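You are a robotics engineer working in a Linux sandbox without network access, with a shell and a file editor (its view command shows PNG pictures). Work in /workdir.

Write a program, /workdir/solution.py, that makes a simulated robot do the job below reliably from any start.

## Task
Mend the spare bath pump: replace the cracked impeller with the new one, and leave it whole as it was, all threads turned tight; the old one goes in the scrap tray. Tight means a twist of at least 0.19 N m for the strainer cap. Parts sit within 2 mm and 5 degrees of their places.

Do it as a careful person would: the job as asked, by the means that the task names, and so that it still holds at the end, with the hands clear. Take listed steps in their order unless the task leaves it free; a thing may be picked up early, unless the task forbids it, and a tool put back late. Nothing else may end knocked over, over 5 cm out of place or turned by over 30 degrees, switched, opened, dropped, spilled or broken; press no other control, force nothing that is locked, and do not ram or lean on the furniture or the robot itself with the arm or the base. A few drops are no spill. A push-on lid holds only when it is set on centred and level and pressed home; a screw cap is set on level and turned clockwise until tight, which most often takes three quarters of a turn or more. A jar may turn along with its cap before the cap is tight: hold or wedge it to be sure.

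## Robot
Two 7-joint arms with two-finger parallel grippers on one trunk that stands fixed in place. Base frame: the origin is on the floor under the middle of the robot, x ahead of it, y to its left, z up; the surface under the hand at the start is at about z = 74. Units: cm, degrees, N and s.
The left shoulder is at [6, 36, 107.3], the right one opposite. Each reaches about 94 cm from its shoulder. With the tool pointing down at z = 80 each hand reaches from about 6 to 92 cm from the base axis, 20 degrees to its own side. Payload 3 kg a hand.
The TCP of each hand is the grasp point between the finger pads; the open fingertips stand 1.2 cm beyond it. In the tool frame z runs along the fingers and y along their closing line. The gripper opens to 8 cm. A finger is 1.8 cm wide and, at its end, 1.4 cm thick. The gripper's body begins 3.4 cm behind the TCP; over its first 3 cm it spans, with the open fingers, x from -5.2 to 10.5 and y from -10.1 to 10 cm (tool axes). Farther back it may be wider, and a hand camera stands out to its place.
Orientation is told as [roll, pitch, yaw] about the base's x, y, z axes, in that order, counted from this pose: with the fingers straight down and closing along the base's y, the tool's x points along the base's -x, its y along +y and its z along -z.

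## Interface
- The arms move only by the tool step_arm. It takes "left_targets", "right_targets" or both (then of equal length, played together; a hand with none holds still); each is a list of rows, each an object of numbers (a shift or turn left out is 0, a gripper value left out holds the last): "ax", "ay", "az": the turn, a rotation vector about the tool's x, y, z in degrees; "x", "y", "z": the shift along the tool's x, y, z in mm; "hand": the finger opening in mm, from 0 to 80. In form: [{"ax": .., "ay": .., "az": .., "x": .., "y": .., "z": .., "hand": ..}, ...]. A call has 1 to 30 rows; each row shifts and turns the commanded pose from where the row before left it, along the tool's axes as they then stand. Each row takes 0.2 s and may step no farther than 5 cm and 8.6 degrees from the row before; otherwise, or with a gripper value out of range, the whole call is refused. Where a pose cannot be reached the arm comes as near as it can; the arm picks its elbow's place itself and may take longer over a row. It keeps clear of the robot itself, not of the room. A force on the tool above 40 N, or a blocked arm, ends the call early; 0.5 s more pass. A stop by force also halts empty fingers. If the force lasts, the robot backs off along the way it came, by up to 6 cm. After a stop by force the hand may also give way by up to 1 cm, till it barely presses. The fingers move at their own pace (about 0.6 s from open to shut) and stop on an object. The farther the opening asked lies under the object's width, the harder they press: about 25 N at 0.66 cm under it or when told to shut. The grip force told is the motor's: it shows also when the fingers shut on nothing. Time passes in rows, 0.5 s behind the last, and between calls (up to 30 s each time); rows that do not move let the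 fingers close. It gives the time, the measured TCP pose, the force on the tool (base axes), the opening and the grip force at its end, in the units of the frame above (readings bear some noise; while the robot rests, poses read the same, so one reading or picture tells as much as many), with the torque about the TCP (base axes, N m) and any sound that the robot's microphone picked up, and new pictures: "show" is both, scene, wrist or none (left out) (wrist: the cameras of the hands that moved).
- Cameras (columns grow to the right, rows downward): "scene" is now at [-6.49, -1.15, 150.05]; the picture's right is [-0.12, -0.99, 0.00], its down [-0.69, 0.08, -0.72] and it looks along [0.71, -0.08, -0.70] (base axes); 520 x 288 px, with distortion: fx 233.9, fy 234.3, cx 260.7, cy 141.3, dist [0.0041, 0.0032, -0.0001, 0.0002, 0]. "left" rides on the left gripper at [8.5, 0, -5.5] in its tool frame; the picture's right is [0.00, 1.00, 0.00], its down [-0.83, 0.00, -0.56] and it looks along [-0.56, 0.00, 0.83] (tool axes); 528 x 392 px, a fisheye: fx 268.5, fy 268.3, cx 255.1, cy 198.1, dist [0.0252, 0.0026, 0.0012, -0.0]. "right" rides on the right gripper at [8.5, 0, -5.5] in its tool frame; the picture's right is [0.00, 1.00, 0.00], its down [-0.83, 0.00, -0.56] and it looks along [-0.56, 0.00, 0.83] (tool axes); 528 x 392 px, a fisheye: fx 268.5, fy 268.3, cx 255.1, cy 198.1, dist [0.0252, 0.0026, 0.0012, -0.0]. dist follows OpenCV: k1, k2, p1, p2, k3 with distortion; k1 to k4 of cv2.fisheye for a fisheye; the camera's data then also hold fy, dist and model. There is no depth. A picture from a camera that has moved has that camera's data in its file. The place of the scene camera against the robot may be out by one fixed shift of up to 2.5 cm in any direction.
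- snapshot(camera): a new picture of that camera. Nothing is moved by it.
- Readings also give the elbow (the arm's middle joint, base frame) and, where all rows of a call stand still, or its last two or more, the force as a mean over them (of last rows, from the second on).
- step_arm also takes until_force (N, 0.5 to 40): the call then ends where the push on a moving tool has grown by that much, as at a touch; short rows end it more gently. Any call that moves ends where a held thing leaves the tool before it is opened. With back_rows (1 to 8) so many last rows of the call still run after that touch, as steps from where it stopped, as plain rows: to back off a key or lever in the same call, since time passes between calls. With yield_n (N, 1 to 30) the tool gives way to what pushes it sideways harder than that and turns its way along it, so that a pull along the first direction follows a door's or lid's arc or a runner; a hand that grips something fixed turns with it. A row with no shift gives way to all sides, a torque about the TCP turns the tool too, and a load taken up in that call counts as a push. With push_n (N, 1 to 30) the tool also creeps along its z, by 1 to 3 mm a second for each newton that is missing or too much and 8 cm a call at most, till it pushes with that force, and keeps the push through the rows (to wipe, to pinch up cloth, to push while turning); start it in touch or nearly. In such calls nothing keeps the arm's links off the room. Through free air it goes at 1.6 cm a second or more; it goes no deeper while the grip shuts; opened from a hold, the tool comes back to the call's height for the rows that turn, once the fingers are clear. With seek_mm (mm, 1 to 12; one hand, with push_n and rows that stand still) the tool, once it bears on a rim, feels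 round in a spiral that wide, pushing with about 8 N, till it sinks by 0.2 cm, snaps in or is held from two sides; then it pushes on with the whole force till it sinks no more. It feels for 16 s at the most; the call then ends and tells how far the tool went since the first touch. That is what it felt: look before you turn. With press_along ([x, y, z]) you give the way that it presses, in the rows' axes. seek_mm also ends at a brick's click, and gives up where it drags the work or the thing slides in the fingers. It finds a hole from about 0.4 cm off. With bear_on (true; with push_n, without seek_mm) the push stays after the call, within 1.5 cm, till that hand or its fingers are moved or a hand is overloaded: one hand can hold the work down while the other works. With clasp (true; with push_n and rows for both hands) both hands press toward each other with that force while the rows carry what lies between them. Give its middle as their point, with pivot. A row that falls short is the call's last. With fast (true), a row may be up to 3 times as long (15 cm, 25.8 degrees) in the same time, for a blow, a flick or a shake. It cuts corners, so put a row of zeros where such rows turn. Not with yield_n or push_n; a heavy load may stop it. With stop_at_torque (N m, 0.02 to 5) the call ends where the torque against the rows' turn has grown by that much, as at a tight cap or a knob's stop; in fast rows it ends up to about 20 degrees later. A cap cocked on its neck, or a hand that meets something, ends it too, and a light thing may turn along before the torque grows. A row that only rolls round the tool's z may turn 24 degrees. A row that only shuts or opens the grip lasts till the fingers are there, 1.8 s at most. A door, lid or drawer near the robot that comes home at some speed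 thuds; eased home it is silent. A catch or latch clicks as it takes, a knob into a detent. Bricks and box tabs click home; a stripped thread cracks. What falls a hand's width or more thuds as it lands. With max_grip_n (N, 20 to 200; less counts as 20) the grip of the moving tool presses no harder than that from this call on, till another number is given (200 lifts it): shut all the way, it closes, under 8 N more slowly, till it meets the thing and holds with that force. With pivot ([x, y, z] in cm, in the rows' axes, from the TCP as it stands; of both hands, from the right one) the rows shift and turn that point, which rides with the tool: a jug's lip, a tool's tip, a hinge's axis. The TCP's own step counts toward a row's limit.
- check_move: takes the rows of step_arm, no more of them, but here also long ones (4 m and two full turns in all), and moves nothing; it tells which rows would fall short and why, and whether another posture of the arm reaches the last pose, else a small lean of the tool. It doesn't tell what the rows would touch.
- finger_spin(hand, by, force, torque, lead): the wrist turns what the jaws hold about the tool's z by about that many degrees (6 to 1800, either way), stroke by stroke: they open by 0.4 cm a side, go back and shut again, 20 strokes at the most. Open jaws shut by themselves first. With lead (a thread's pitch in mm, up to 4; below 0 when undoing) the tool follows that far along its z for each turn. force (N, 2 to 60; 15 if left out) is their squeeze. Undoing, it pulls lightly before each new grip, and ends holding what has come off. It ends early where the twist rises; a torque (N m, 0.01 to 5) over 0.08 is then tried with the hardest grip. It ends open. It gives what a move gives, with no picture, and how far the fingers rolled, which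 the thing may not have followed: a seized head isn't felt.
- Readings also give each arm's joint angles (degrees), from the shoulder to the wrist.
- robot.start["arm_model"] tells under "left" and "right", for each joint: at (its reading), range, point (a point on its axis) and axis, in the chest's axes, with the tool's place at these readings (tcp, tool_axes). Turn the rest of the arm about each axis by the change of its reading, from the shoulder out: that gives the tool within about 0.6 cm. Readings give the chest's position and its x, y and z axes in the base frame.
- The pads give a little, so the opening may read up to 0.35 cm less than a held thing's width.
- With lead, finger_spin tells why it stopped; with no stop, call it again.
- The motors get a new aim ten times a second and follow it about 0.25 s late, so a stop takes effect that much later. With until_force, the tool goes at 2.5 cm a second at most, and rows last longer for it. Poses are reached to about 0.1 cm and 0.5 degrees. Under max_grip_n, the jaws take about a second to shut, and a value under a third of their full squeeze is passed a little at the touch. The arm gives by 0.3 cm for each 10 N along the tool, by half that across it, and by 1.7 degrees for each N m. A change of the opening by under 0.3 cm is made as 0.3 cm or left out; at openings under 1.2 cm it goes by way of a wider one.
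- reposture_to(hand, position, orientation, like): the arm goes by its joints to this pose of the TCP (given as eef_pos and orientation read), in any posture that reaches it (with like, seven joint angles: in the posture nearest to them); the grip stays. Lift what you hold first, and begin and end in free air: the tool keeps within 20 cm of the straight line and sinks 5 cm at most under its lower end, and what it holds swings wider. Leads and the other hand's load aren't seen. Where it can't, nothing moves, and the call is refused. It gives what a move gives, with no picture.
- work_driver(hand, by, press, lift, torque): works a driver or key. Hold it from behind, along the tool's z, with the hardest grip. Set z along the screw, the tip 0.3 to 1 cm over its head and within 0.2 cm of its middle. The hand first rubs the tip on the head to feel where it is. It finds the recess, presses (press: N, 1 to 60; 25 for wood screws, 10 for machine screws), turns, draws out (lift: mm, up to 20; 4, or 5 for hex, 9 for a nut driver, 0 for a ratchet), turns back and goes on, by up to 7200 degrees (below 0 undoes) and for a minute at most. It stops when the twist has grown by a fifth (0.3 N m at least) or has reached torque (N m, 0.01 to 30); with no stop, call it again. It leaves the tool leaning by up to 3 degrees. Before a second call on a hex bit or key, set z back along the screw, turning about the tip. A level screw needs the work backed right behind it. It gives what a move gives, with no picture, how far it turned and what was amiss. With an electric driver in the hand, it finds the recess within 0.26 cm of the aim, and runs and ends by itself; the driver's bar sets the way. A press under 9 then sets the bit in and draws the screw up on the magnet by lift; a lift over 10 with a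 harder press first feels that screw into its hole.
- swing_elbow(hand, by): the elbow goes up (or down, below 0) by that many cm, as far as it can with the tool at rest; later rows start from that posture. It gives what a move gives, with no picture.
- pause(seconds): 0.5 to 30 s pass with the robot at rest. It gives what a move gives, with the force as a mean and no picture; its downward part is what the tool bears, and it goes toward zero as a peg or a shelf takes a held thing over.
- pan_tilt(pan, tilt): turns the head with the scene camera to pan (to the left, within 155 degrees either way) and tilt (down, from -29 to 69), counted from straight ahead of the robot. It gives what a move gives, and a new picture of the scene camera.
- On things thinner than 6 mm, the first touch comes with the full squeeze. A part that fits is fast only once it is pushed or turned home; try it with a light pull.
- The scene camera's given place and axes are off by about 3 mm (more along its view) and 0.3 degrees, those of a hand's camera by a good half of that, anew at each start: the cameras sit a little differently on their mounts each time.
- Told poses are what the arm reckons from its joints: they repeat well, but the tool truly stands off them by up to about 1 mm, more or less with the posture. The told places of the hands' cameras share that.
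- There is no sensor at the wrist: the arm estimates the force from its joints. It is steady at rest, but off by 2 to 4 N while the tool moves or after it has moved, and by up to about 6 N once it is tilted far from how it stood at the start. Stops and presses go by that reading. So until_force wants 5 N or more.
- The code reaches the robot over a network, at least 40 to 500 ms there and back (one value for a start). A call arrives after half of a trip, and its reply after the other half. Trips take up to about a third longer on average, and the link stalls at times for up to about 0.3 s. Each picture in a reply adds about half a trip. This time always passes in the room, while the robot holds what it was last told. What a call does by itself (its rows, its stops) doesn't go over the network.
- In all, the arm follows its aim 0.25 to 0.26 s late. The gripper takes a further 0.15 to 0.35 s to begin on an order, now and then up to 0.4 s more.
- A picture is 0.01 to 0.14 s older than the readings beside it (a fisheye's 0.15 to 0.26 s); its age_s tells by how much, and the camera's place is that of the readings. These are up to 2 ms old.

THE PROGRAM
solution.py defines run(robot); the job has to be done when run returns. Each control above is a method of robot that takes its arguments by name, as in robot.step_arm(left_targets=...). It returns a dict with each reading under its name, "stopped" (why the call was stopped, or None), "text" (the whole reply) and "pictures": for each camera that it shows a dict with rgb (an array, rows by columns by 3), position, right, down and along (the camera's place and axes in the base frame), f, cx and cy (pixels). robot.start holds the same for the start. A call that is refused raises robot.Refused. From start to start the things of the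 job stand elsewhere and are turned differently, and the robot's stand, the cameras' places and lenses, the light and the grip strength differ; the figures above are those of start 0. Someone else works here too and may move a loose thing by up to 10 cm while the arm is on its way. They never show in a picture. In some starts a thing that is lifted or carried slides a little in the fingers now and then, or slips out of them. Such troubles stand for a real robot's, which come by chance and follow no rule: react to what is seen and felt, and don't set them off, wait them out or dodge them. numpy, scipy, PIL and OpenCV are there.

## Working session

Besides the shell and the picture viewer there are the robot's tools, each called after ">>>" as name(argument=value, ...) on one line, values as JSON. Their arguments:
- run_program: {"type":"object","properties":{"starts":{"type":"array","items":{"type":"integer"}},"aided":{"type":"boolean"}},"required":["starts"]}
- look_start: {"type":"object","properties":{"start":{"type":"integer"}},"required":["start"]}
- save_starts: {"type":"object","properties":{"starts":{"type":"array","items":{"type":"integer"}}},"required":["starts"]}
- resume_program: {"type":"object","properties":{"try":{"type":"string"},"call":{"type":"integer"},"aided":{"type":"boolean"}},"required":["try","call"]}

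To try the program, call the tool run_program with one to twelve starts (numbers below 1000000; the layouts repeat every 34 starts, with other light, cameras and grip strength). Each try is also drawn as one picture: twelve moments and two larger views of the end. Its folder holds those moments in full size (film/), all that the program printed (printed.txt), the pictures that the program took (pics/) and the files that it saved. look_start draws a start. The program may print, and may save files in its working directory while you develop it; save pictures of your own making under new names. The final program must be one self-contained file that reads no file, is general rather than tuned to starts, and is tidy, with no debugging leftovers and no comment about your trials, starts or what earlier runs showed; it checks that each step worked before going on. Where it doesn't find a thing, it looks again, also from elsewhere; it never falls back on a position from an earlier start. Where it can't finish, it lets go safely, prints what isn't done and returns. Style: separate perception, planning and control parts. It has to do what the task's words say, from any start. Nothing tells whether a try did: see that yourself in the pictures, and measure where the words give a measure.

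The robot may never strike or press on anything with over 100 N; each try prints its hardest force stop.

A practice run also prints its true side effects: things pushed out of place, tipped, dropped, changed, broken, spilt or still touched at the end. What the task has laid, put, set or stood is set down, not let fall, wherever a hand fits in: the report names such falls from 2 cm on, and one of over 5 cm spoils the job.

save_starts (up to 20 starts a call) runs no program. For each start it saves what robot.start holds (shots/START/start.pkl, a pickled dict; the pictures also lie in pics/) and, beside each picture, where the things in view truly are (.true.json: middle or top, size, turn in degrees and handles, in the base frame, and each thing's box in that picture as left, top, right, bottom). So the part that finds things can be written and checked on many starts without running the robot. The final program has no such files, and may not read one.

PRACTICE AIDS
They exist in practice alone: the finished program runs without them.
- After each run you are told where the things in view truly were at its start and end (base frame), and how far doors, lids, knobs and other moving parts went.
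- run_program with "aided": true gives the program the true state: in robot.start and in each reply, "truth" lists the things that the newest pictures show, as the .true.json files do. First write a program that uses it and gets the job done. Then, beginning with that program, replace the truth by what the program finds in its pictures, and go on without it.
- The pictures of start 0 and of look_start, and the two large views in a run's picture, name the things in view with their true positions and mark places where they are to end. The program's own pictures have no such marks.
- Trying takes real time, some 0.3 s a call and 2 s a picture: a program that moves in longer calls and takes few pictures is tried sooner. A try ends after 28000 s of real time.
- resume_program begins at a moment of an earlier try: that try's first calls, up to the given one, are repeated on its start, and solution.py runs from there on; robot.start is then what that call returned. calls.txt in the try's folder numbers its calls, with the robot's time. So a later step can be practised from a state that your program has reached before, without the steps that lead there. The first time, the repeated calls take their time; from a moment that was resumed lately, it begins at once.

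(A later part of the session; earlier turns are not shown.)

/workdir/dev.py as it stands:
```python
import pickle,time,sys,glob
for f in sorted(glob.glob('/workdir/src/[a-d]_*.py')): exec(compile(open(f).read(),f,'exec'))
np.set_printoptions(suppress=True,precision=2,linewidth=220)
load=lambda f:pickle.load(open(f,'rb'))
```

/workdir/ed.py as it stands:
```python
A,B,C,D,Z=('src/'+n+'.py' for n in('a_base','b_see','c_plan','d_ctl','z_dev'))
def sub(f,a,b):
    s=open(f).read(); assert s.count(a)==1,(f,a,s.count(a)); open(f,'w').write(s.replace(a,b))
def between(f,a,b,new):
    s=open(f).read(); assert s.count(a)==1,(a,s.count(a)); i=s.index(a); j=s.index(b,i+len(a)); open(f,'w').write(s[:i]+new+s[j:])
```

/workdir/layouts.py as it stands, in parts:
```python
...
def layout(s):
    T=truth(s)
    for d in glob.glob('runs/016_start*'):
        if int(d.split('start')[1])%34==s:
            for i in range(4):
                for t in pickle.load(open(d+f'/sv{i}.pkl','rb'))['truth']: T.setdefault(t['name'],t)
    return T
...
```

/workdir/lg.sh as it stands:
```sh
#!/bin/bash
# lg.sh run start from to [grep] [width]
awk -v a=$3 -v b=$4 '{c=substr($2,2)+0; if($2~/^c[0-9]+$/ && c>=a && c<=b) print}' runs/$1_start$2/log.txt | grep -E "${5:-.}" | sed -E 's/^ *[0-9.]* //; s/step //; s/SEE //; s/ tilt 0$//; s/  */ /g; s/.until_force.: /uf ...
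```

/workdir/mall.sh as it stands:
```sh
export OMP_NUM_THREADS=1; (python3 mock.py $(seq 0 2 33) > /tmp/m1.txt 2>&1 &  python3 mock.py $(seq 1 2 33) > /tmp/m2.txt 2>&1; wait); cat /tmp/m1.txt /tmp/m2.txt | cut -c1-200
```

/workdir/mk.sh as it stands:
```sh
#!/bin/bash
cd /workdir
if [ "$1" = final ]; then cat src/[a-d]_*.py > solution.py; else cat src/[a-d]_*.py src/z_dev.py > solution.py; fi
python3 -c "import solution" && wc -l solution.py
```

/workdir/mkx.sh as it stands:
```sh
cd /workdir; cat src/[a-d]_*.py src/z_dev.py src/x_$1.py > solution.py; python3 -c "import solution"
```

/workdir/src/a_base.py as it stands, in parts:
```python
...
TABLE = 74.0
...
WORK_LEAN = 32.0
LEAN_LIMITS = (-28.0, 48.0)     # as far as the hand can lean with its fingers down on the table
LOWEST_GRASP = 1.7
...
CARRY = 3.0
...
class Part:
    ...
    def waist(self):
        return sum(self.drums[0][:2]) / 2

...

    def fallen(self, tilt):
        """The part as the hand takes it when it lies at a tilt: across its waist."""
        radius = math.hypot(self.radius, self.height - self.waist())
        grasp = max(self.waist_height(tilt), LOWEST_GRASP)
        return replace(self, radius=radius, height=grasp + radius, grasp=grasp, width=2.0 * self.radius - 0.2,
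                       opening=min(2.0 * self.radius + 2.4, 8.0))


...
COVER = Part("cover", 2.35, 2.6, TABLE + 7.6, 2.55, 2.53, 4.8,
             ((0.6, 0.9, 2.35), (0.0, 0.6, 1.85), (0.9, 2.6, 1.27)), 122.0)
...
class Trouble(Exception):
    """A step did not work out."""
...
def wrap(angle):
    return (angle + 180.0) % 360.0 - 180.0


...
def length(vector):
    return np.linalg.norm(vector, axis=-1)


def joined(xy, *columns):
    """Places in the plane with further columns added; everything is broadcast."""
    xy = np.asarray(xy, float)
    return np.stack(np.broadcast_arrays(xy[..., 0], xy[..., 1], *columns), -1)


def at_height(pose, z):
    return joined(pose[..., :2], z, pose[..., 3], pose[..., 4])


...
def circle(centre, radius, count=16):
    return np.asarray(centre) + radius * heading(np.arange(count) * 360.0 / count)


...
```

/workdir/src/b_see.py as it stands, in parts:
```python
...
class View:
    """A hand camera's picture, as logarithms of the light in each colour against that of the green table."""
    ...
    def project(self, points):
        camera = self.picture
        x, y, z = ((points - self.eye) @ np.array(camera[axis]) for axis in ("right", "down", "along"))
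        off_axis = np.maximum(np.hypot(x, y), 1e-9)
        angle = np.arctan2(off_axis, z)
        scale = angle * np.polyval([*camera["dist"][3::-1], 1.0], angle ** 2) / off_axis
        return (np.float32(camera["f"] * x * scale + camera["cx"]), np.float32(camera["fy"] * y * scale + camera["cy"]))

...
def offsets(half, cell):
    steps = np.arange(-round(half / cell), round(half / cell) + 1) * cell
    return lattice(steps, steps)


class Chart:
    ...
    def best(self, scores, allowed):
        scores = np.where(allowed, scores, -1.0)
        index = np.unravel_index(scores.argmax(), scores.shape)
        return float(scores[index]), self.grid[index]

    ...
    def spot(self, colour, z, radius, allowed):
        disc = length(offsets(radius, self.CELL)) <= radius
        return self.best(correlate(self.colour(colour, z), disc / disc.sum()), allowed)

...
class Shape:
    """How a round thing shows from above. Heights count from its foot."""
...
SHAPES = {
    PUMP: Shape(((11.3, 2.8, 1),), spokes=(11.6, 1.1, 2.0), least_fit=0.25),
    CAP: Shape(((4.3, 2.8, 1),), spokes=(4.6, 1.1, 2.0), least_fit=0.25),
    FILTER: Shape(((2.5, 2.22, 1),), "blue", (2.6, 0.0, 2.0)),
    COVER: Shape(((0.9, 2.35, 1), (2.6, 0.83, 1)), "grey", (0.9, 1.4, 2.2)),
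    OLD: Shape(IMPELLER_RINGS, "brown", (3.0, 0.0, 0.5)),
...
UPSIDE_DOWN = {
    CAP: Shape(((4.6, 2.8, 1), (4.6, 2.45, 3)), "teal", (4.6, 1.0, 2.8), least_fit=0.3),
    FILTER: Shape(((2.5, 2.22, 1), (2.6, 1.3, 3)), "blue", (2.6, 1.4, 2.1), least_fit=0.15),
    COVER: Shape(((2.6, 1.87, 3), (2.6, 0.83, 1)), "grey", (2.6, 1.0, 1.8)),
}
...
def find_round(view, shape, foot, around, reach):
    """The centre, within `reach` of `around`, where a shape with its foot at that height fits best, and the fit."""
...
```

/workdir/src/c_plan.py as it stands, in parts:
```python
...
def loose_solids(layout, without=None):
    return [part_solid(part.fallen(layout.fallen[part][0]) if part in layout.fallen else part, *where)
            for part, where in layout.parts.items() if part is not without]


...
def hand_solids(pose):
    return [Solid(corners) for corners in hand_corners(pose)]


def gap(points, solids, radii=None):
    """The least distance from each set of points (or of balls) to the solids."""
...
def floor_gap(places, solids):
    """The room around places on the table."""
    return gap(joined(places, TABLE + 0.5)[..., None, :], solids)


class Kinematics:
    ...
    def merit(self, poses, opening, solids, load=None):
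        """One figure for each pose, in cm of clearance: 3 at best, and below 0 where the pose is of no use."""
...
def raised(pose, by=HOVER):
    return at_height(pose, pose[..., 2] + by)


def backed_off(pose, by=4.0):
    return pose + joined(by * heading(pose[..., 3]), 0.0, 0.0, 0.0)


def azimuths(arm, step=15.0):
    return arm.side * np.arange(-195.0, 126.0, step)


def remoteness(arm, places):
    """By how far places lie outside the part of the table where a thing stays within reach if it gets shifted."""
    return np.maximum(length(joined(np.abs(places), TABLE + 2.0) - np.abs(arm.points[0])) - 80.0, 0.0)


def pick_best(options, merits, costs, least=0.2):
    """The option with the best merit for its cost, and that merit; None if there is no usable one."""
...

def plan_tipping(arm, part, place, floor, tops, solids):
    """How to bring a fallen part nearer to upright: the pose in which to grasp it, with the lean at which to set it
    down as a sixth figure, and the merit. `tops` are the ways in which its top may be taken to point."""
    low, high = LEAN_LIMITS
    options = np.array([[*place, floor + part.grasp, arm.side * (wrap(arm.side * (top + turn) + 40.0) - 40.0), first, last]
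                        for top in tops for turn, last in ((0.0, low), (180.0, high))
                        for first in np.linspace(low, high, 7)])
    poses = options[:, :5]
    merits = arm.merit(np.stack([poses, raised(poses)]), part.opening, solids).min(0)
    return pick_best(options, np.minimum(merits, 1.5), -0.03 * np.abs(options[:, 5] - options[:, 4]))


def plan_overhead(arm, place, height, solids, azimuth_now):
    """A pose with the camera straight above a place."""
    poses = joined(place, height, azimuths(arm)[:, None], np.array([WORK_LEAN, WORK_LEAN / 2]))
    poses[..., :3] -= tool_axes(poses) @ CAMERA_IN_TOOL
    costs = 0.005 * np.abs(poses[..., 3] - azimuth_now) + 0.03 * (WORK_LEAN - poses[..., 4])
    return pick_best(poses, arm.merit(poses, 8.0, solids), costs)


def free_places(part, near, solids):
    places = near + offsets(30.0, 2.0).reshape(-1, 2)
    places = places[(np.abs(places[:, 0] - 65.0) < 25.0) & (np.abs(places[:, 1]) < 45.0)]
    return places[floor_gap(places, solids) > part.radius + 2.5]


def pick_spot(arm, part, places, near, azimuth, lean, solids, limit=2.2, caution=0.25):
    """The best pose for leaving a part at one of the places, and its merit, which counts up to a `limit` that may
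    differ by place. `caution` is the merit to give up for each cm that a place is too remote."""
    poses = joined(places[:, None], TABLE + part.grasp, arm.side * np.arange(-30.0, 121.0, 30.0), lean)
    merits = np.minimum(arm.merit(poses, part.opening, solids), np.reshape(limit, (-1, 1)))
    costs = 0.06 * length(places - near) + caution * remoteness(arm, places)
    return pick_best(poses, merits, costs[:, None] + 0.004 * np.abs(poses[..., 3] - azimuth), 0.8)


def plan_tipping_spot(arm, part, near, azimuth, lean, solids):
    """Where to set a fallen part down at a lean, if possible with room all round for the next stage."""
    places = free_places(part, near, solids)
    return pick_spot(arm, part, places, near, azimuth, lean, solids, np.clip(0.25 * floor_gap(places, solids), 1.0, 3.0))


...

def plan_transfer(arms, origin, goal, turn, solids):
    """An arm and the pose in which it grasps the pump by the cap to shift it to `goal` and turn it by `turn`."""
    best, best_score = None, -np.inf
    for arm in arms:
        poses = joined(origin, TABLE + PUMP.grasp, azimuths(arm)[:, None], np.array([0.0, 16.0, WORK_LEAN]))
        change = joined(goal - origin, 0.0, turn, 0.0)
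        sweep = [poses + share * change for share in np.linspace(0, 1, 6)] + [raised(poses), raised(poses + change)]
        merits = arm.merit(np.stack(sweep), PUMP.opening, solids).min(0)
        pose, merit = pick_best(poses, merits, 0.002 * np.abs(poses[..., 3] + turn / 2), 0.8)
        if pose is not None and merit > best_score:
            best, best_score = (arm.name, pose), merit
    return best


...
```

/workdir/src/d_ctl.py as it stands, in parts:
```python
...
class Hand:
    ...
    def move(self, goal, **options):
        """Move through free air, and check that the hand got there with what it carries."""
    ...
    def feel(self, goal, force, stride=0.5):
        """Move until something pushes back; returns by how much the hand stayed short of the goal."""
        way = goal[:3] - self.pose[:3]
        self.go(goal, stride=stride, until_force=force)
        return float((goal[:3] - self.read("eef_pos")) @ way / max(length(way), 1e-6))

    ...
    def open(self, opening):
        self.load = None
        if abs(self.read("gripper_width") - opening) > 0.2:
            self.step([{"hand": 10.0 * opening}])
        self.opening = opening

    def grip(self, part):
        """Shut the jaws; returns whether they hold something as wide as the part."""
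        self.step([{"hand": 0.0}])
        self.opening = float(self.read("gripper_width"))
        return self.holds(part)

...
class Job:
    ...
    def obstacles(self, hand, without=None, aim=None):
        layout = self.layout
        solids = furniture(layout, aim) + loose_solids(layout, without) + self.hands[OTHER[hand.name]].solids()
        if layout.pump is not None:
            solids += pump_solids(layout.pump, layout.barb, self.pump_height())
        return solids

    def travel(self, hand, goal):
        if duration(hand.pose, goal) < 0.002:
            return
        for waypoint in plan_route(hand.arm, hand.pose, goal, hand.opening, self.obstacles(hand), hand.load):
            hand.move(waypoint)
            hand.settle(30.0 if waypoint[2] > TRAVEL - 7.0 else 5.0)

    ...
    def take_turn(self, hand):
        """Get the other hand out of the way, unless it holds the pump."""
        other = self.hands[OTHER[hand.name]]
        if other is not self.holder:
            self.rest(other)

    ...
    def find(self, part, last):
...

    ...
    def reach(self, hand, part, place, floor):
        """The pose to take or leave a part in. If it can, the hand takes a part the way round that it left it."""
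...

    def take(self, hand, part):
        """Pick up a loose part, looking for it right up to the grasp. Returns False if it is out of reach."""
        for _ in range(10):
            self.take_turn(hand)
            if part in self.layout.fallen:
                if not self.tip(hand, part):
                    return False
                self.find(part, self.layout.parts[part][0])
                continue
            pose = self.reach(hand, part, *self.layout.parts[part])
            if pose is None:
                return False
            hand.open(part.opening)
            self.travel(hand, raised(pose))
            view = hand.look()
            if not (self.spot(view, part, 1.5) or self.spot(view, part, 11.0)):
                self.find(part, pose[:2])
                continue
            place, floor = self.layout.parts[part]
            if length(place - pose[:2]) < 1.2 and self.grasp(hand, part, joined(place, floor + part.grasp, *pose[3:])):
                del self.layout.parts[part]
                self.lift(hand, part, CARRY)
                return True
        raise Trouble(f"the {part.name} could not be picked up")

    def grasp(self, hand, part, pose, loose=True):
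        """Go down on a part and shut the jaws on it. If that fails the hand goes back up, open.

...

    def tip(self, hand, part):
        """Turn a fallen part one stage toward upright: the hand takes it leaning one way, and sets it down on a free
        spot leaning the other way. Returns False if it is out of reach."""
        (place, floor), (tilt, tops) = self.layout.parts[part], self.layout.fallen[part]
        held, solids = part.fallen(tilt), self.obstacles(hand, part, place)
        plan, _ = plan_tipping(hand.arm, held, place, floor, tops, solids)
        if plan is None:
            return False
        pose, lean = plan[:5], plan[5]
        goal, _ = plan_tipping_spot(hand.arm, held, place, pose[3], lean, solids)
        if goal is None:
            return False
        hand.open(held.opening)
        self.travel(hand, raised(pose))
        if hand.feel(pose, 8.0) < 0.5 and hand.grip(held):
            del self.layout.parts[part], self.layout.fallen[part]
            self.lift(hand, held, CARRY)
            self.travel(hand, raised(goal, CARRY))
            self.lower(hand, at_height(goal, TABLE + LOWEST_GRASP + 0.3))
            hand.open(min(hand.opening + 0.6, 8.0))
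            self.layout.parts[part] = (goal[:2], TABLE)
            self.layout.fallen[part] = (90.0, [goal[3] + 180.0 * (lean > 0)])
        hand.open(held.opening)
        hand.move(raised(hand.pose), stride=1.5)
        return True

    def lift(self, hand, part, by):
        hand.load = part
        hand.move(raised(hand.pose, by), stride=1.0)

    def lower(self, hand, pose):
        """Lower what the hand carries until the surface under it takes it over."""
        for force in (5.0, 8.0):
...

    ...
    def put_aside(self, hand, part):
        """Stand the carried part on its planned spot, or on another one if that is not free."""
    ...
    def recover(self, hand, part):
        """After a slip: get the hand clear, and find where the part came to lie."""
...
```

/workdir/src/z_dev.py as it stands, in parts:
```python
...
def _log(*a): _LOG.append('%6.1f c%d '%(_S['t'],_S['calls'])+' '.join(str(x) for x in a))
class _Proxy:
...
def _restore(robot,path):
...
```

```bash
cd /workdir && ./lg.sh 032 14 0 900 'ANY|NOW|left the|CALC plan_t|limit' 210 | sed 's/the force on the tool.*//; s/put_in.//; s/find.search.make_out/mo/; s/ F \[.*\] Tz [^w]*/ /' | awk '/ANY/{k++; if(k%2)next} {print}' | cut -c1-100 | head -70
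```

```text
c0 CALC plan_tipping (([75.15, -15.79, 76.3 , 75. , -28. , 48. ]), 1.5)
c21 ANY v002 mo:cap [75.27 -16.03] fit 0.33 90.0 [240.] true [75.3, -16.2, 76.8] 91
c21 CALC plan_tipping (([75.27, -16.03, 76.85, -120. , 35.33, 48. ]), 1.5)
c39 ANY v004 mo:cap [75.75 -14.83] fit 0.34 90.0 [240.] true [75.8, -15.0, 76.8] 91
c39 NOW
c39 CALC plan_tipping (([75.75, -14.83, 76.85, -120. , 48. , -28. ]), 1.5)
c61 ANY v006 take/mo:cap [77.77 -45.16] fit 0.46 0.0 [] true [77.8, -45.3, 76.3] 0
c80 CALC plan_tipping (([57.25, -13.87, 75.7 , 180. , -28. , 48. ]), 1.5)
c108 ANY v011 mo:cover [50.81 -36.22] fit 0.47 0.0 [] true [50.9, -36.3, 75.3] 0
c108 NOW
c108 CALC plan_tipping (None, 0.0)
c114 ANY v013 mo:cover [50.84 -36.22] fit 0.48 0.0 [] true [50.9, -36.3, 75.3] 0
c114 NOW
c114 CALC plan_tipping (([63.21, -19.9 , 75.7 , 75. , -28. , 48. ]), 1.3519515991210938)
c135 ANY v015 mo:new [59.81 -19.42] fit 0.37 115.0 [30.] true [60.8, -19.1, 75.1] 115
c135 NOW
c135 CALC plan_tipping (([59.81, -19.42, 75.7 , 30. , 48. , -28. ]), 1.5)
c156 ANY v017 take/mo:new [81.45 -43.33] fit 0.55 0.0 [] true [81.4, -43.4, 75.5] 0
```

```bash
cd /workdir && cat > /tmp/p4.py <<'EOF'
from ed import *
between(C,'def plan_tipping(arm','def plan_overhead(','''def plan_tipping(arm, part, place, floor, tops, solids):
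    """How to bring a part nearer to upright: the pose in which to grasp it, with the lean at which to set it down as
    a sixth figure. `tops` are the ways in which its top may be taken to point; an upright part has none."""
    low, high = LEAN_LIMITS
    leans = np.linspace(low, high, 7)
    ways = [(arm.side * (wrap(arm.side * (top + turn) + 40.0) - 40.0), first, last)
            for top in tops for turn, last in ((0.0, low), (180.0, high)) for first in leans]
    ways = ways or [(azimuth, lean, lean) for azimuth in azimuths(arm) for lean in leans]
    options = joined(place, floor + part.grasp, *np.transpose(ways))
    poses = options[:, :5]
    merits = arm.merit(np.stack([poses, raised(poses)]), part.opening, solids).min(0)
    return pick_best(options, np.minimum(merits, 1.5), -0.03 * np.abs(options[:, 5] - options[:, 4]))[0]


''')
between(D,'    def take(self, hand, part):','            hand.open(part.opening)\n            self.travel(hand, raised(pose))','''    def take(self, hand, part):
        """Pick up a loose part, looking for it right up to the grasp. Returns False if it is out of reach."""
        for _ in range(10):
            self.take_turn(hand)
            pose = None if part in self.layout.fallen else self.reach(hand, part, *self.layout.parts[part])
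            if pose is None:
                if not self.tip(hand, part):
                    return False
                self.find(part, self.layout.parts[part][0])
                continue
''')
between(D,'    def tip(self, hand, part):','    def lift(','''    def tip(self, hand, part):
        """Move a fallen or hemmed-in part to a free spot. The hand takes a fallen part leaning one way and leaves it
        leaning the other way, which turns it one stage toward upright. Returns False if it is out of reach."""
        (place, floor), (tilt, tops) = self.layout.parts[part], self.layout.fallen.get(part, (0.0, []))
        held, solids = part.by_waist(tilt), self.obstacles(hand, part, place)
        plan = plan_tipping(hand.arm, held, place, floor, tops, solids)
        if plan is None:
            return False
        pose, lean = plan[:5], plan[5]
        goal, _ = plan_tipping_spot(hand.arm, held, place, pose[3], lean, solids)
        if goal is None:
            return False
        hand.open(held.opening)
        self.travel(hand, raised(pose))
        if hand.feel(pose, 8.0) < 0.5 and hand.grip(held):
            del self.layout.parts[part]
            self.lift(hand, held, CARRY)
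            self.travel(hand, raised(goal, CARRY))
            self.lower(hand, at_height(goal, TABLE + LOWEST_GRASP + 0.3))
            hand.open(min(hand.opening + 0.6, 8.0))
            self.layout.parts[part] = (goal[:2], TABLE)
            self.layout.fallen[part] = (90.0, [goal[3] + 180.0 * (lean > 0)])
        hand.open(held.opening)
        hand.move(raised(hand.pose), stride=1.5)
        return True

''')
sub(A,'''    def fallen(self, tilt):
        """The part as the hand takes it when it lies at a tilt: across its waist."""''','''    def by_waist(self, tilt):
        """The part as the hand takes it across its waist when it lies at a tilt."""''')
sub(C,"part.fallen(layout.fallen[part][0])","part.by_waist(layout.fallen[part][0])")
EOF
python3 /tmp/p4.py; cat > src/x_tip.py <<'EOF'
def run(robot):
    R=_Proxy(robot); job=_restore(R,'/workdir/runs/021_start14/s226_put_in_NEW.pkl'); w=job.worker; L=job.layout
    try:
        for part,lean in ((COVER,90),(COVER,110),(COVER,75)):
          try:
            held=part.by_waist(0); S=job.obstacles(w,part); place=L.parts[part][0]
            poses=joined(place,TABLE+held.grasp,np.arange(-180,181,15.),-28.); m=w.arm.merit(np.stack([poses,raised(poses)]),held.opening,S).min(0)
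            pose=poses[m.argmax()]; w.open(held.opening); job.travel(w,raised(pose)); w.feel(pose,8.); w.grip(held); del L.parts[part]; job.lift(w,held,3)
            goal=np.array([76,-42,TABLE+(4.5 if lean<80 else 7 if lean<100 else 13),-100,lean]); job.travel(w,goal); w.open(8); w.move(raised(backed_off(goal,3),8))
            job.find(part,goal[:2]); print(part.name[:6],L.parts[part][0],L.fallen.get(part,(0,[]))[0])
            _log('NOW')
            if job.take(w,part): job.put_aside(w,part); print('ok')
            else: print('out of reach')
          except Slipped as e: print(e); job.recover(w,part)
    except Exception: print(_tb.format_exc()[-500:])
    open('log.txt','w').write('\n'.join(_LOG)+'\n')
EOF
bash mkx.sh tip
```

```text
(no output)
```

>>> resume_program(try="021_start14", call=226, aided=true)

```text
start 14: the program ran to its end; ended at 535 s after 120 calls; force stops 0; side effects: pump body is still touched; picture: runs/033_start14/film.png
truly, at the start (base frame, cm): spare bath pump middle [76.2, -12.1, 78.1], turned 96.0 degrees; new impeller middle [63.1, 19.9, 75.9], turned 108.0 degrees; pump filter middle [77.2, -12.0, 83.8], turned 96.0 degrees; strainer cap middle [77.2, -12.0, 83.3], turned 96.0 degrees; pump scrap top [67.8, -30.1, 74.4], turned 109.0 degrees; spares dish middle [63.1, 19.9, 74.8], turned 108.0 degrees; yellow t-shirt middle [42.2, 31.6, 77.2], its own corners (two of the hem, then the upper outer ends) [[50.1, 32.0, 74.1], [42.9, 31.2, 74.1], [37.3, 41.4, 74.1], [47.7, 23.9, 74.1]], the middle of its top edge [33.8, 33.8, 74.5], 20% lying open; scrap tray middle [67.8, -30.1, 74.8], turned 109.0 degrees; blue shorts middle [43.1, -49.6, 77.4], its own corners (two of the hem, then the upper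 outer ends) [[47.7, -50.6, 74.1], [46.8, -37.7, 74.1], [36.4, -37.8, 74.5], [33.8, -52.6, 74.2]], the middle of its top edge [41.1, -42.0, 74.1], 18% lying open; spare bath pump leaflet middle [42.6, -9.5, 87.3], turned 88.0 degrees
truly, at the end (base frame, cm): spare bath pump middle [70.5, -7.1, 78.1], turned 153.0 degrees; new impeller middle [63.3, -19.6, 75.5], turned -30.0 degrees; pump cover middle [83.6, -41.5, 75.3], turned 35.0 degrees; pump filter middle [79.2, -24.0, 75.3], turned 148.0 degrees; strainer cap middle [75.2, -16.1, 76.3], turned -62.0 degrees; cracked impeller middle [68.0, -30.2, 75.9], turned 148.0 degrees; pump scrap top [67.8, -30.1, 74.4], turned 109.0 degrees; scrap tray middle [67.8, -30.1, 74.8], turned 109.0 degrees; spares dish middle [63.1, 19.9, 74.8], turned 108.0 degrees; spare bath pump leaflet middle [42.6, -9.5, 87.3], turned 88.0 degrees; blue shorts middle [43.1, -49.6, 77.4], its own corners (two of the hem, then the upper outer ends) [[47.7, -50.6, 74.1], [46.8, -37.7, 74.1], [36.4, -37.8, 74.5], [33.8, -52.6, 74.2]], the middle of its top edge [41.1, -42.0, 74.1], 18% lying open
solution.py:1952: UserWarning: Gimbal lock detected. Setting third angle to zero since it is not possible to uniquely determine all angles.
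  goal=np.array([76,-42,TABLE+(4.5 if lean<80 else 7 if lean<100 else 13),-100,lean]); job.travel(w,goal); w.open(8); w.move(raised(backed_off(goal,3),8))
cover [ 75.54 -43.03] 180.0
Traceback (most recent call last):
  File "solution.py", line 1955, in run
    if job.take(w,part): job.put_aside(w,part); print('ok')
       ~~~~~~~~^^^^^^^^
  File "solution.py", line 1332, in take
    raise Trouble(f"the {part.name} could not be picked up")
<run_path>.Trouble: the cover could not be picked up
```

```bash
cd /workdir && ./lg.sh 033 14 0 900 'ANY|NOW|left the|CALC plan_t|limit' 210 | sed 's/the force on the tool.*//; s/put_in.//; s/find.search.make_out/mo/; s/ F \[.*\] Tz [^w]*/ /' | awk '/ANY/{k++; if(k%2)next} {print}' | cut -c1-100 | head -70
```

```text
c22 ANY v002 mo:cover [75.54 -43.03] fit 0.39 180.0 [0. 15.] true [75.5, -43.3, 75.3] 180
c22 NOW
c22 CALC plan_tipping [75.54 -43.03 75.85 75. 48. -28. ]
c43 ANY v004 take/mo:cover [79.78 -43.03] fit 0.37 122.0 [42.] true [80.2, -42.9, 75.7] 123
c43 CALC plan_tipping [79.78 -43.03 76.07 42. 10. -28. ]
c61 ANY v006 take/mo:cover [83.69 -41.34] fit 0.42 0.0 [] true [83.6, -41.5, 75.3] 180
```

```bash
cd /workdir && python3 - <<'EOF'
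from dev import *
ims=[]
for f in ['runs/033_start14/v%03d.pkl'%n for n in (1,2,4,5,6)]+['runs/032_start14/v%03d.pkl'%n for n in (10,11,13)]:
    p=load(f); v=View(p,p['hand'][p['cam']][1]); t=[t for t in p['truth'] if t['name']=='pump cover'][0]; c0=np.array(t['centre'][:2])
    g=c0+offsets(4,0.032); c,r=v.project(joined(g,t['centre'][2]))
    ims.append(cv2.remap(p['rgb'],c,r,cv2.INTER_CUBIC)[...,::-1])
    one=lambda h,r:find_round(v,Shape(((h,r,1),)),74,c0,0.5)[1]
    print(t['tilt'],v.eye-joined(c0,74),'up %.2f down %.2f'%(find_round(v,SHAPES[COVER],74,c0,3)[1],find_round(v,UPSIDE_DOWN[COVER],74,c0,3)[1]),np.array([one(2.6,r) for r in (0.83,1.27,1.5,1.87)]+[one(0.9,2.35),one(2.0,2.35)]))
cv2.imwrite('view/a.png',np.vstack([np.hstack(ims[:4]),np.hstack(ims[4:])]))
EOF
```

```text
180 [ 0.48  1.45 29.96] up 0.53 down 0.45 [0.73 0.31 0.27 0.37 0.35 0.51]
180 [ 0.06  0.48 22.01] up 0.38 down 0.39 [0.53 0.31 0.23 0.36 0.35 0.64]
123 [-0.48 -0.18 22.03] up 0.14 down 0.21 [0.17 0.24 0.27 0.25 0.2  0.18]
180 [-3.75 -1.6  30.04] up 0.51 down 0.35 [0.69 0.35 0.27 0.41 0.35 0.56]
180 [ 0.07  0.1  22.02] up 0.42 down 0.42 [0.65 0.33 0.23 0.38 0.35 0.6 ]
0 [ 4.22  0.43 30.05] up 0.37 down 0.22 [0.44 0.39 0.22 0.2  0.31 0.23]
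0 [-0.24  0.06 22.  ] up 0.47 down 0.26 [0.52 0.45 0.25 0.27 0.41 0.25]
0 [-0.19  0.11 21.96] up 0.48 down 0.26 [0.55 0.44 0.29 0.31 0.41 0.25]
```

View /workdir/view/a.png

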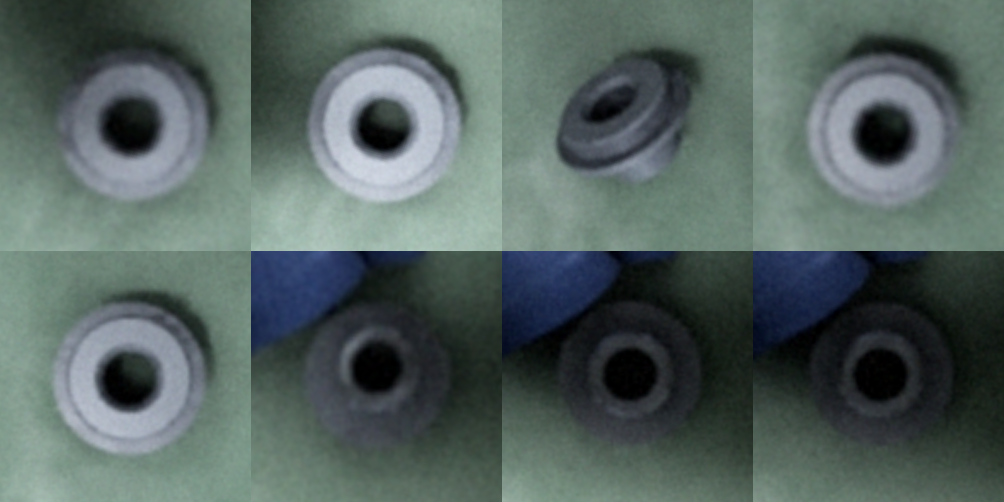

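```bash
cd /workdir && cat > /tmp/p5.py <<'EOF'
from ed import *
sub(B,'''Shape(((2.6, 1.87, 3), (2.6, 0.83, 1)), "grey", (2.6, 1.0, 1.8)),''','''Shape(((2.6, 1.87, 1), (2.6, 0.83, 1), (2.0, 2.35, 2)), "grey", (2.6, 1.0, 1.8), least_fit=0.18),''')
between(C,'def pick_spot(arm','def plan_transfer(','''def spot_poses(arm, part, places, lean):
    return joined(places[:, None], TABLE + part.grasp, arm.side * np.arange(-30.0, 121.0, 30.0), lean)


def pick_spot(arm, poses, merits, near, azimuth, caution=0.25):
    """The best pose for leaving a part, and its merit. `caution` is the merit to give up for each cm too remote."""
    places = poses[..., :2]
    costs = 0.06 * length(places - near) + caution * remoteness(arm, places) + 0.004 * np.abs(poses[..., 3] - azimuth)
    return pick_best(poses, merits, costs, 0.8)


def plan_tipping_spot(arm, part, near, azimuth, lean, solids):
    """Where to set a fallen part down at a lean, if possible with room all round and within reach for another stage."""
    places = free_places(part, near, solids)
    poses = spot_poses(arm, part, places, lean)
    next_grasps = spot_poses(arm, part, places, sum(LEAN_LIMITS) - lean)
    outlook = np.minimum(0.25 * floor_gap(places, solids)[:, None], arm.merit(next_grasps, part.opening, solids))
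    merits = np.minimum(arm.merit(poses, part.opening, solids), np.maximum(outlook, 1.0))
    return pick_spot(arm, poses, merits, near, azimuth)[0]


def plan_spot(arm, part, near, azimuth, solids, keep_free=(), partner=None, merit_alone=0.0, caution=0.25):
    """The pose in which to stand a part on the table, and its merit.

    The part stays out of the way of the hand at the poses `keep_free`. `partner` is another arm, with its
    obstacles, that should reach the spot too: a spot that it does not reach has `merit_alone` at best."""
    places = free_places(part, near, solids)
    for pose in keep_free:
        top = joined(places[:, None] + circle((0, 0), part.radius), TABLE + part.height)
        places = places[(gap(top, hand_solids(pose)) > 1.5) & (length(places - pose[:2]) > part.radius + 5.0)]
    limit = np.full(len(places), 2.2)
    if partner:
        other, obstacles = partner
        sides = other.side * np.array([-180.0, -150.0, 60.0, 90.0, 120.0])
        reaches = joined(places[:, None], TABLE + part.grasp, sides, WORK_LEAN)
        limit = np.clip(other.merit(reaches, part.opening, obstacles).max(1), merit_alone, limit)
    poses = spot_poses(arm, part, places[limit > 0], WORK_LEAN)
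    merits = np.minimum(arm.merit(poses, part.opening, solids), limit[limit > 0, None])
    return pick_spot(arm, poses, merits, near, azimuth, caution)


''')
sub(D,"goal, _ = plan_tipping_spot(","goal = plan_tipping_spot(")
between(D,'''            place, floor = self.layout.parts[part]
            if length(place - pose[:2]) < 1.2 and''','''        raise Trouble(f"the {part.name} could not be picked up")''','''            place, floor = self.layout.parts[part]
            if length(place - pose[:2]) > 1.2:
                continue
            if self.grasp(hand, part, joined(place, floor + part.grasp, *pose[3:])):
                del self.layout.parts[part]
                self.lift(hand, part, CARRY)
                return True
            self.find(part, place)
''')
EOF
python3 /tmp/p5.py; python3 e19.py '02[3-9]_start14' '03[0-3]_start14' 2>&1 | cut -c1-200 | grep cover; sed -i 's/COVER,90),(COVER,110),(COVER,75)/COVER,88),(COVER,70)/' src/x_tip.py;  bash mkx.sh tip
```

```text
('cover', 0, 'far') 12 up 0.42-0.56 down 0.25-0.36 side 0.25-0.36 down/up 0.51-0.84 side/up 0.51-0.76
('cover', 0, 'near') 12 up 0.34-0.55 down 0.21-0.33 side 0.18-0.32 down/up 0.51-0.71 side/up 0.52-0.67
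('cover', 5, 'far') 1 up 0.39-0.39 down 0.24-0.24 side 0.31-0.31 down/up 0.61-0.61 side/up 0.80-0.80 [0.17 0.17 0.17] [252.]
('cover', 5, 'near') 3 up 0.32-0.34 down 0.20-0.23 side 0.20-0.29 down/up 0.59-0.72 side/up 0.61-0.89 [0.17 0.27 0.27] [264. 282.]
('cover', 125, 'near') 2 up 0.14-0.16 down 0.15-0.16 side 0.37-0.38 down/up 1.01-1.07 side/up 2.29-2.64 [0.49 0.49 0.49] [36. 42.]
('cover', 180, 'far') 8 up 0.39-0.45 down 0.23-0.45 side 0.20-0.38 down/up 0.50-1.11 side/up 0.44-0.94
('cover', 180, 'near') 5 up 0.29-0.53 down 0.37-0.53 side 0.24-0.41 down/up 0.71-1.39 side/up 0.47-1.39
```

>>> resume_program(try="021_start14", call=226, aided=true)

```text
start 14: the program ran to its end; ended at 635 s after 167 calls; force stops 0; side effects: pump body is still touched; picture: runs/034_start14/film.png
truly, at the start (base frame, cm): spare bath pump middle [76.2, -12.1, 78.1], turned 96.0 degrees; new impeller middle [63.1, 19.9, 75.9], turned 108.0 degrees; pump filter middle [77.2, -12.0, 83.8], turned 96.0 degrees; strainer cap middle [77.2, -12.0, 83.3], turned 96.0 degrees; pump scrap top [67.8, -30.1, 74.4], turned 109.0 degrees; spares dish middle [63.1, 19.9, 74.8], turned 108.0 degrees; yellow t-shirt middle [42.2, 31.6, 77.2], its own corners (two of the hem, then the upper outer ends) [[50.1, 32.0, 74.1], [42.9, 31.2, 74.1], [37.3, 41.4, 74.1], [47.7, 23.9, 74.1]], the middle of its top edge [33.8, 33.8, 74.5], 20% lying open; scrap tray middle [67.8, -30.1, 74.8], turned 109.0 degrees; blue shorts middle [43.1, -49.6, 77.4], its own corners (two of the hem, then the upper outer ends) [[47.7, -50.6, 74.1], [46.8, -37.7, 74.1], [36.4, -37.8, 74.5], [33.8, -52.6, 74.2]], the middle of its top edge [41.1, -42.0, 74.1], 18% lying open; spare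 bath pump leaflet middle [42.6, -9.5, 87.3], turned 88.0 degrees
truly, at the end (base frame, cm): spare bath pump middle [70.5, -7.1, 78.1], turned 153.0 degrees; new impeller middle [63.3, -19.6, 75.5], turned -30.0 degrees; pump cover middle [57.4, -13.9, 75.3], turned 143.0 degrees; pump filter middle [79.2, -24.0, 75.3], turned 148.0 degrees; strainer cap middle [75.2, -16.1, 76.3], turned -62.0 degrees; cracked impeller middle [68.0, -30.2, 75.9], turned 148.0 degrees; pump scrap top [67.8, -30.1, 74.4], turned 109.0 degrees; spare bath pump leaflet middle [42.6, -9.5, 87.3], turned 88.0 degrees; scrap tray middle [67.8, -30.1, 74.8], turned 109.0 degrees; spares dish middle [63.1, 19.9, 74.8], turned 108.0 degrees; blue shorts middle [43.1, -49.6, 77.4], its own corners (two of the hem, then the upper outer ends) [[47.7, -50.6, 74.1], [46.8, -37.7, 74.1], [36.4, -37.8, 74.5], [33.8, -52.6, 74.2]], the middle of its top edge [41.1, -42.0, 74.1], 18% lying open
cover [ 76.35 -42.08] 180.0
ok
cover [ 74.3  -44.65] 180.0
ok
```

```bash
cd /workdir && ./lg.sh 034 14 0 900 'ANY|NOW|left the|CALC plan_t|limit' 210 | sed 's/the force on the tool.*//; s/put_in.//; s/find.search.make_out/mo/; s/ F \[.*\] Tz [^w]*/ /' | awk '/ANY/{k++; if(k%2)next} {print}' | cut -c1-100 | head -70
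```

```text
c22 ANY v002 mo:cover [76.35 -42.08] fit 0.58 180.0 [0. 15.] true [76.3, -42.3, 75.3] 180
c22 NOW
c22 CALC plan_tipping [76.35 -42.08 75.85 75. 48. -28. ]
c44 ANY v004 take/mo:cover [77.87 -44.44] fit 0.41 122.0 [270.] true [78.0, -45.2, 75.7] 123
c44 CALC plan_tipping [77.87 -44.44 76.07 -90. 48. -28. ]
c61 ANY v006 take/mo:cover [77.97 -43.34] fit 0.56 0.0 [] true [78.0, -43.5, 75.3] 0
c107 ANY v011 mo:cover [74.3 -44.65] fit 0.61 180.0 [0. 15.] true [74.3, -44.9, 75.3] 180
c107 NOW
c107 CALC plan_tipping [74.3 -44.65 75.85 195. -28. 48. ]
c129 ANY v013 take/mo:cover [76.86 -43.57] fit 0.31 122.0 [54.] true [77.4, -43.6, 75.7] 124
c129 CALC plan_tipping [76.86 -43.57 76.07 54. 22.67 -28. ]
c148 ANY v015 take/mo:cover [79.27 -40.14] fit 0.56 0.0 [] true [79.3, -40.3, 75.3] 0
```

```bash
cd /workdir && ./mk.sh && time bash mall.sh
```

```text
1953 solution.py
0 ok gap (0.7, 'close_pump/screw_on/grip_cap:') dq 15 calls 392 rows 1438 cpu 12 route (0.6, 3)/2 home 0.0 0 tray 0.2
2 ok gap (0.8, 'close_pump:') dq 16 calls 386 rows 1462 cpu 12 route (0.4, 2)/2 home 0.0 0 tray 0.0
4 ok gap (1.2, 'close_pump/screw_on/grip_cap:') dq 14 calls 384 rows 1448 cpu 10 route (0.3, 2)/1 home 0.0 -0 tray 0.0
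6 ok gap (0.7, 'close_pump/screw_on/grip_cap:') dq 15 calls 409 rows 1515 cpu 11 route (0.6, 2)/2 home 0.0 0 tray 0.1
8 ok gap (0.7, 'close_pump/screw_on/grip_cap:') dq 15 calls 390 rows 1432 cpu 13 route (0.4, 3)/2 home 0.0 0 tray 0.0
10 ok gap (0.6, 'take_apart/unscrew/grip_cap/travel:') dq 14 calls 405 rows 1551 cpu 10 route (0.8, 2)/2 home 0.0 0 tray 0.0
12 ok gap (0.9, 'close_pump/screw_on/grip_cap:') dq 13 calls 404 rows 1528 cpu 16 route (0.2, 3)/1 home 0.0 0 tray 0.0
14 ok gap (0.9, 'close_pump/screw_on/grip_cap:') dq 13 calls 385 rows 1459 cpu 10 route (0.3, 2)/1 home 0.0 0 tray 0.0
16 ok gap (0.9, 'close_pump/screw_on/grip_cap:') dq 13 calls 394 rows 1428 cpu 12 route (0.5, 2)/2 home 0.0 0 tray 0.0
18 ok gap (0.6, 'take_apart/unscrew/grip_cap/travel:') dq 12 calls 386 rows 1442 cpu 12 route (0.3, 2)/1 home 0.0 0 tray 0.0
20 ok gap (0.8, 'close_pump/screw_on/grip_cap:') dq 18 calls 390 rows 1426 cpu 15 route (0.4, 3)/2 home 0.0 0 tray 0.0
22 ok gap (0.8, 'close_pump/screw_on/grip_cap:') dq 16 calls 406 rows 1493 cpu 10 route (0.3, 3)/2 home 0.0 0 tray 0.0
24 ok gap (0.7, 'close_pump/screw_on/grip_cap:') dq 18 calls 398 rows 1492 cpu 13 route (1.1, 4)/3 home 0.0 0 tray 0.1
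26 ok gap (0.8, 'close_pump:') dq 14 calls 386 rows 1365 cpu 10 route (0.2, 2)/1 home 0.0 0 tray 0.0
28 ok gap (0.8, 'close_pump/screw_on/grip_cap:') dq 14 calls 407 rows 1555 cpu 12 route (0.6, 2)/3 home 0.0 0 tray 0.0
30 ok gap (0.9, 'close_pump/screw_on/grip_cap:') dq 10 calls 394 rows 1472 cpu 15 route (0.8, 2)/3 home 0.0 0 tray 0.0
32 ok gap (0.6, 'take_apart/unscrew/grip_cap/travel:') dq 14 calls 411 rows 1539 cpu 16 route (0.4, 3)/2 home 0.0 -0 tray 0.0
1 ok gap (0.6, 'take_apart/unscrew/grip_cap/travel:') dq 12 calls 409 rows 1529 cpu 11 route (0.6, 2)/3 home 0.0 0 tray 0.0
3 ok gap (0.9, 'close_pump/screw_on/grip_cap:') dq 15 calls 384 rows 1471 cpu 10 route (0.4, 2)/1 home 0.0 0 tray 0.0
5 ok gap (0.6, 'take_apart/unscrew/grip_cap/travel:') dq 10 calls 403 rows 1513 cpu 12 route (0.3, 3)/2 home 0.0 0 tray 0.0
7 ok gap (0.9, 'close_pump/screw_on/grip_cap:') dq 12 calls 398 rows 1447 cpu 12 route (0.7, 3)/2 home 0.0 0 tray 0.0
9 ok gap (1.2, 'close_pump/screw_on/grip_cap:') dq 16 calls 380 rows 1384 cpu 12 route (0.2, 2)/1 home 0.0 0 tray 0.0
11 ok gap (0.8, 'close_pump/screw_on/grip_cap:') dq 19 calls 411 rows 1481 cpu 13 route (0.8, 2)/3 home 0.0 0 tray 0.0
13 ok gap (0.6, 'take_apart/unscrew/grip_cap/travel:') dq 16 calls 394 rows 1444 cpu 13 route (1.0, 4)/3 home 0.0 0 tray 0.0
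15 ok gap (1.0, 'build_up/put_in/take/grasp:new') dq 8 calls 374 rows 1349 cpu 9 route (0.3, 3)/2 home 0.0 0 tray 0.0
17 ok gap (0.8, 'close_pump/screw_on/grip_cap:') dq 17 calls 405 rows 1510 cpu 15 route (0.3, 3)/2 home 0.0 0 tray 0.0
19 ok gap (0.7, 'close_pump/screw_on/grip_cap:') dq 16 calls 394 rows 1443 cpu 11 route (0.8, 4)/2 home 0.0 0 tray 0.1
21 ok gap (0.6, 'take_apart/unscrew/grip_cap/travel:') dq 16 calls 404 rows 1514 cpu 9 route (0.2, 3)/1 home 0.0 0 tray 0.0
23 ok gap (0.9, 'close_pump/screw_on/grip_cap:') dq 29 calls 393 rows 1480 cpu 12 route (1.6, 3)/4 home 0.0 0 tray 0.1
25 ok gap (0.8, 'close_pump/put_in/insert:str') dq 10 calls 384 rows 1418 cpu 11 route (0.6, 3)/2 home 0.0 0 tray 0.0
27 ok gap (0.9, 'close_pump/screw_on/grip_cap:') dq 17 calls 388 rows 1422 cpu 13 route (0.8, 3)/2 home 0.0 0 tray 0.0
29 ok gap (0.8, 'close_pump/screw_on/grip_cap:') dq 19 calls 392 rows 1456 cpu 12 route (1.4, 3)/3 home 0.0 0 tray 0.0
31 ok gap (0.6, 'take_apart/unscrew/grip_cap/travel:') dq 12 calls 388 rows 1408 cpu 10 route (0.4, 2)/2 home 0.0 0 tray 0.1
33 ok gap (0.9, 'close_pump/screw_on/grip_cap:') dq 13 calls 352 rows 1282 cpu 9 route (0.2, 2)/1 home 0.0 0 tray 0.0
real	3m30.295s
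user	6m41.129s
sys	0m1.209s
```

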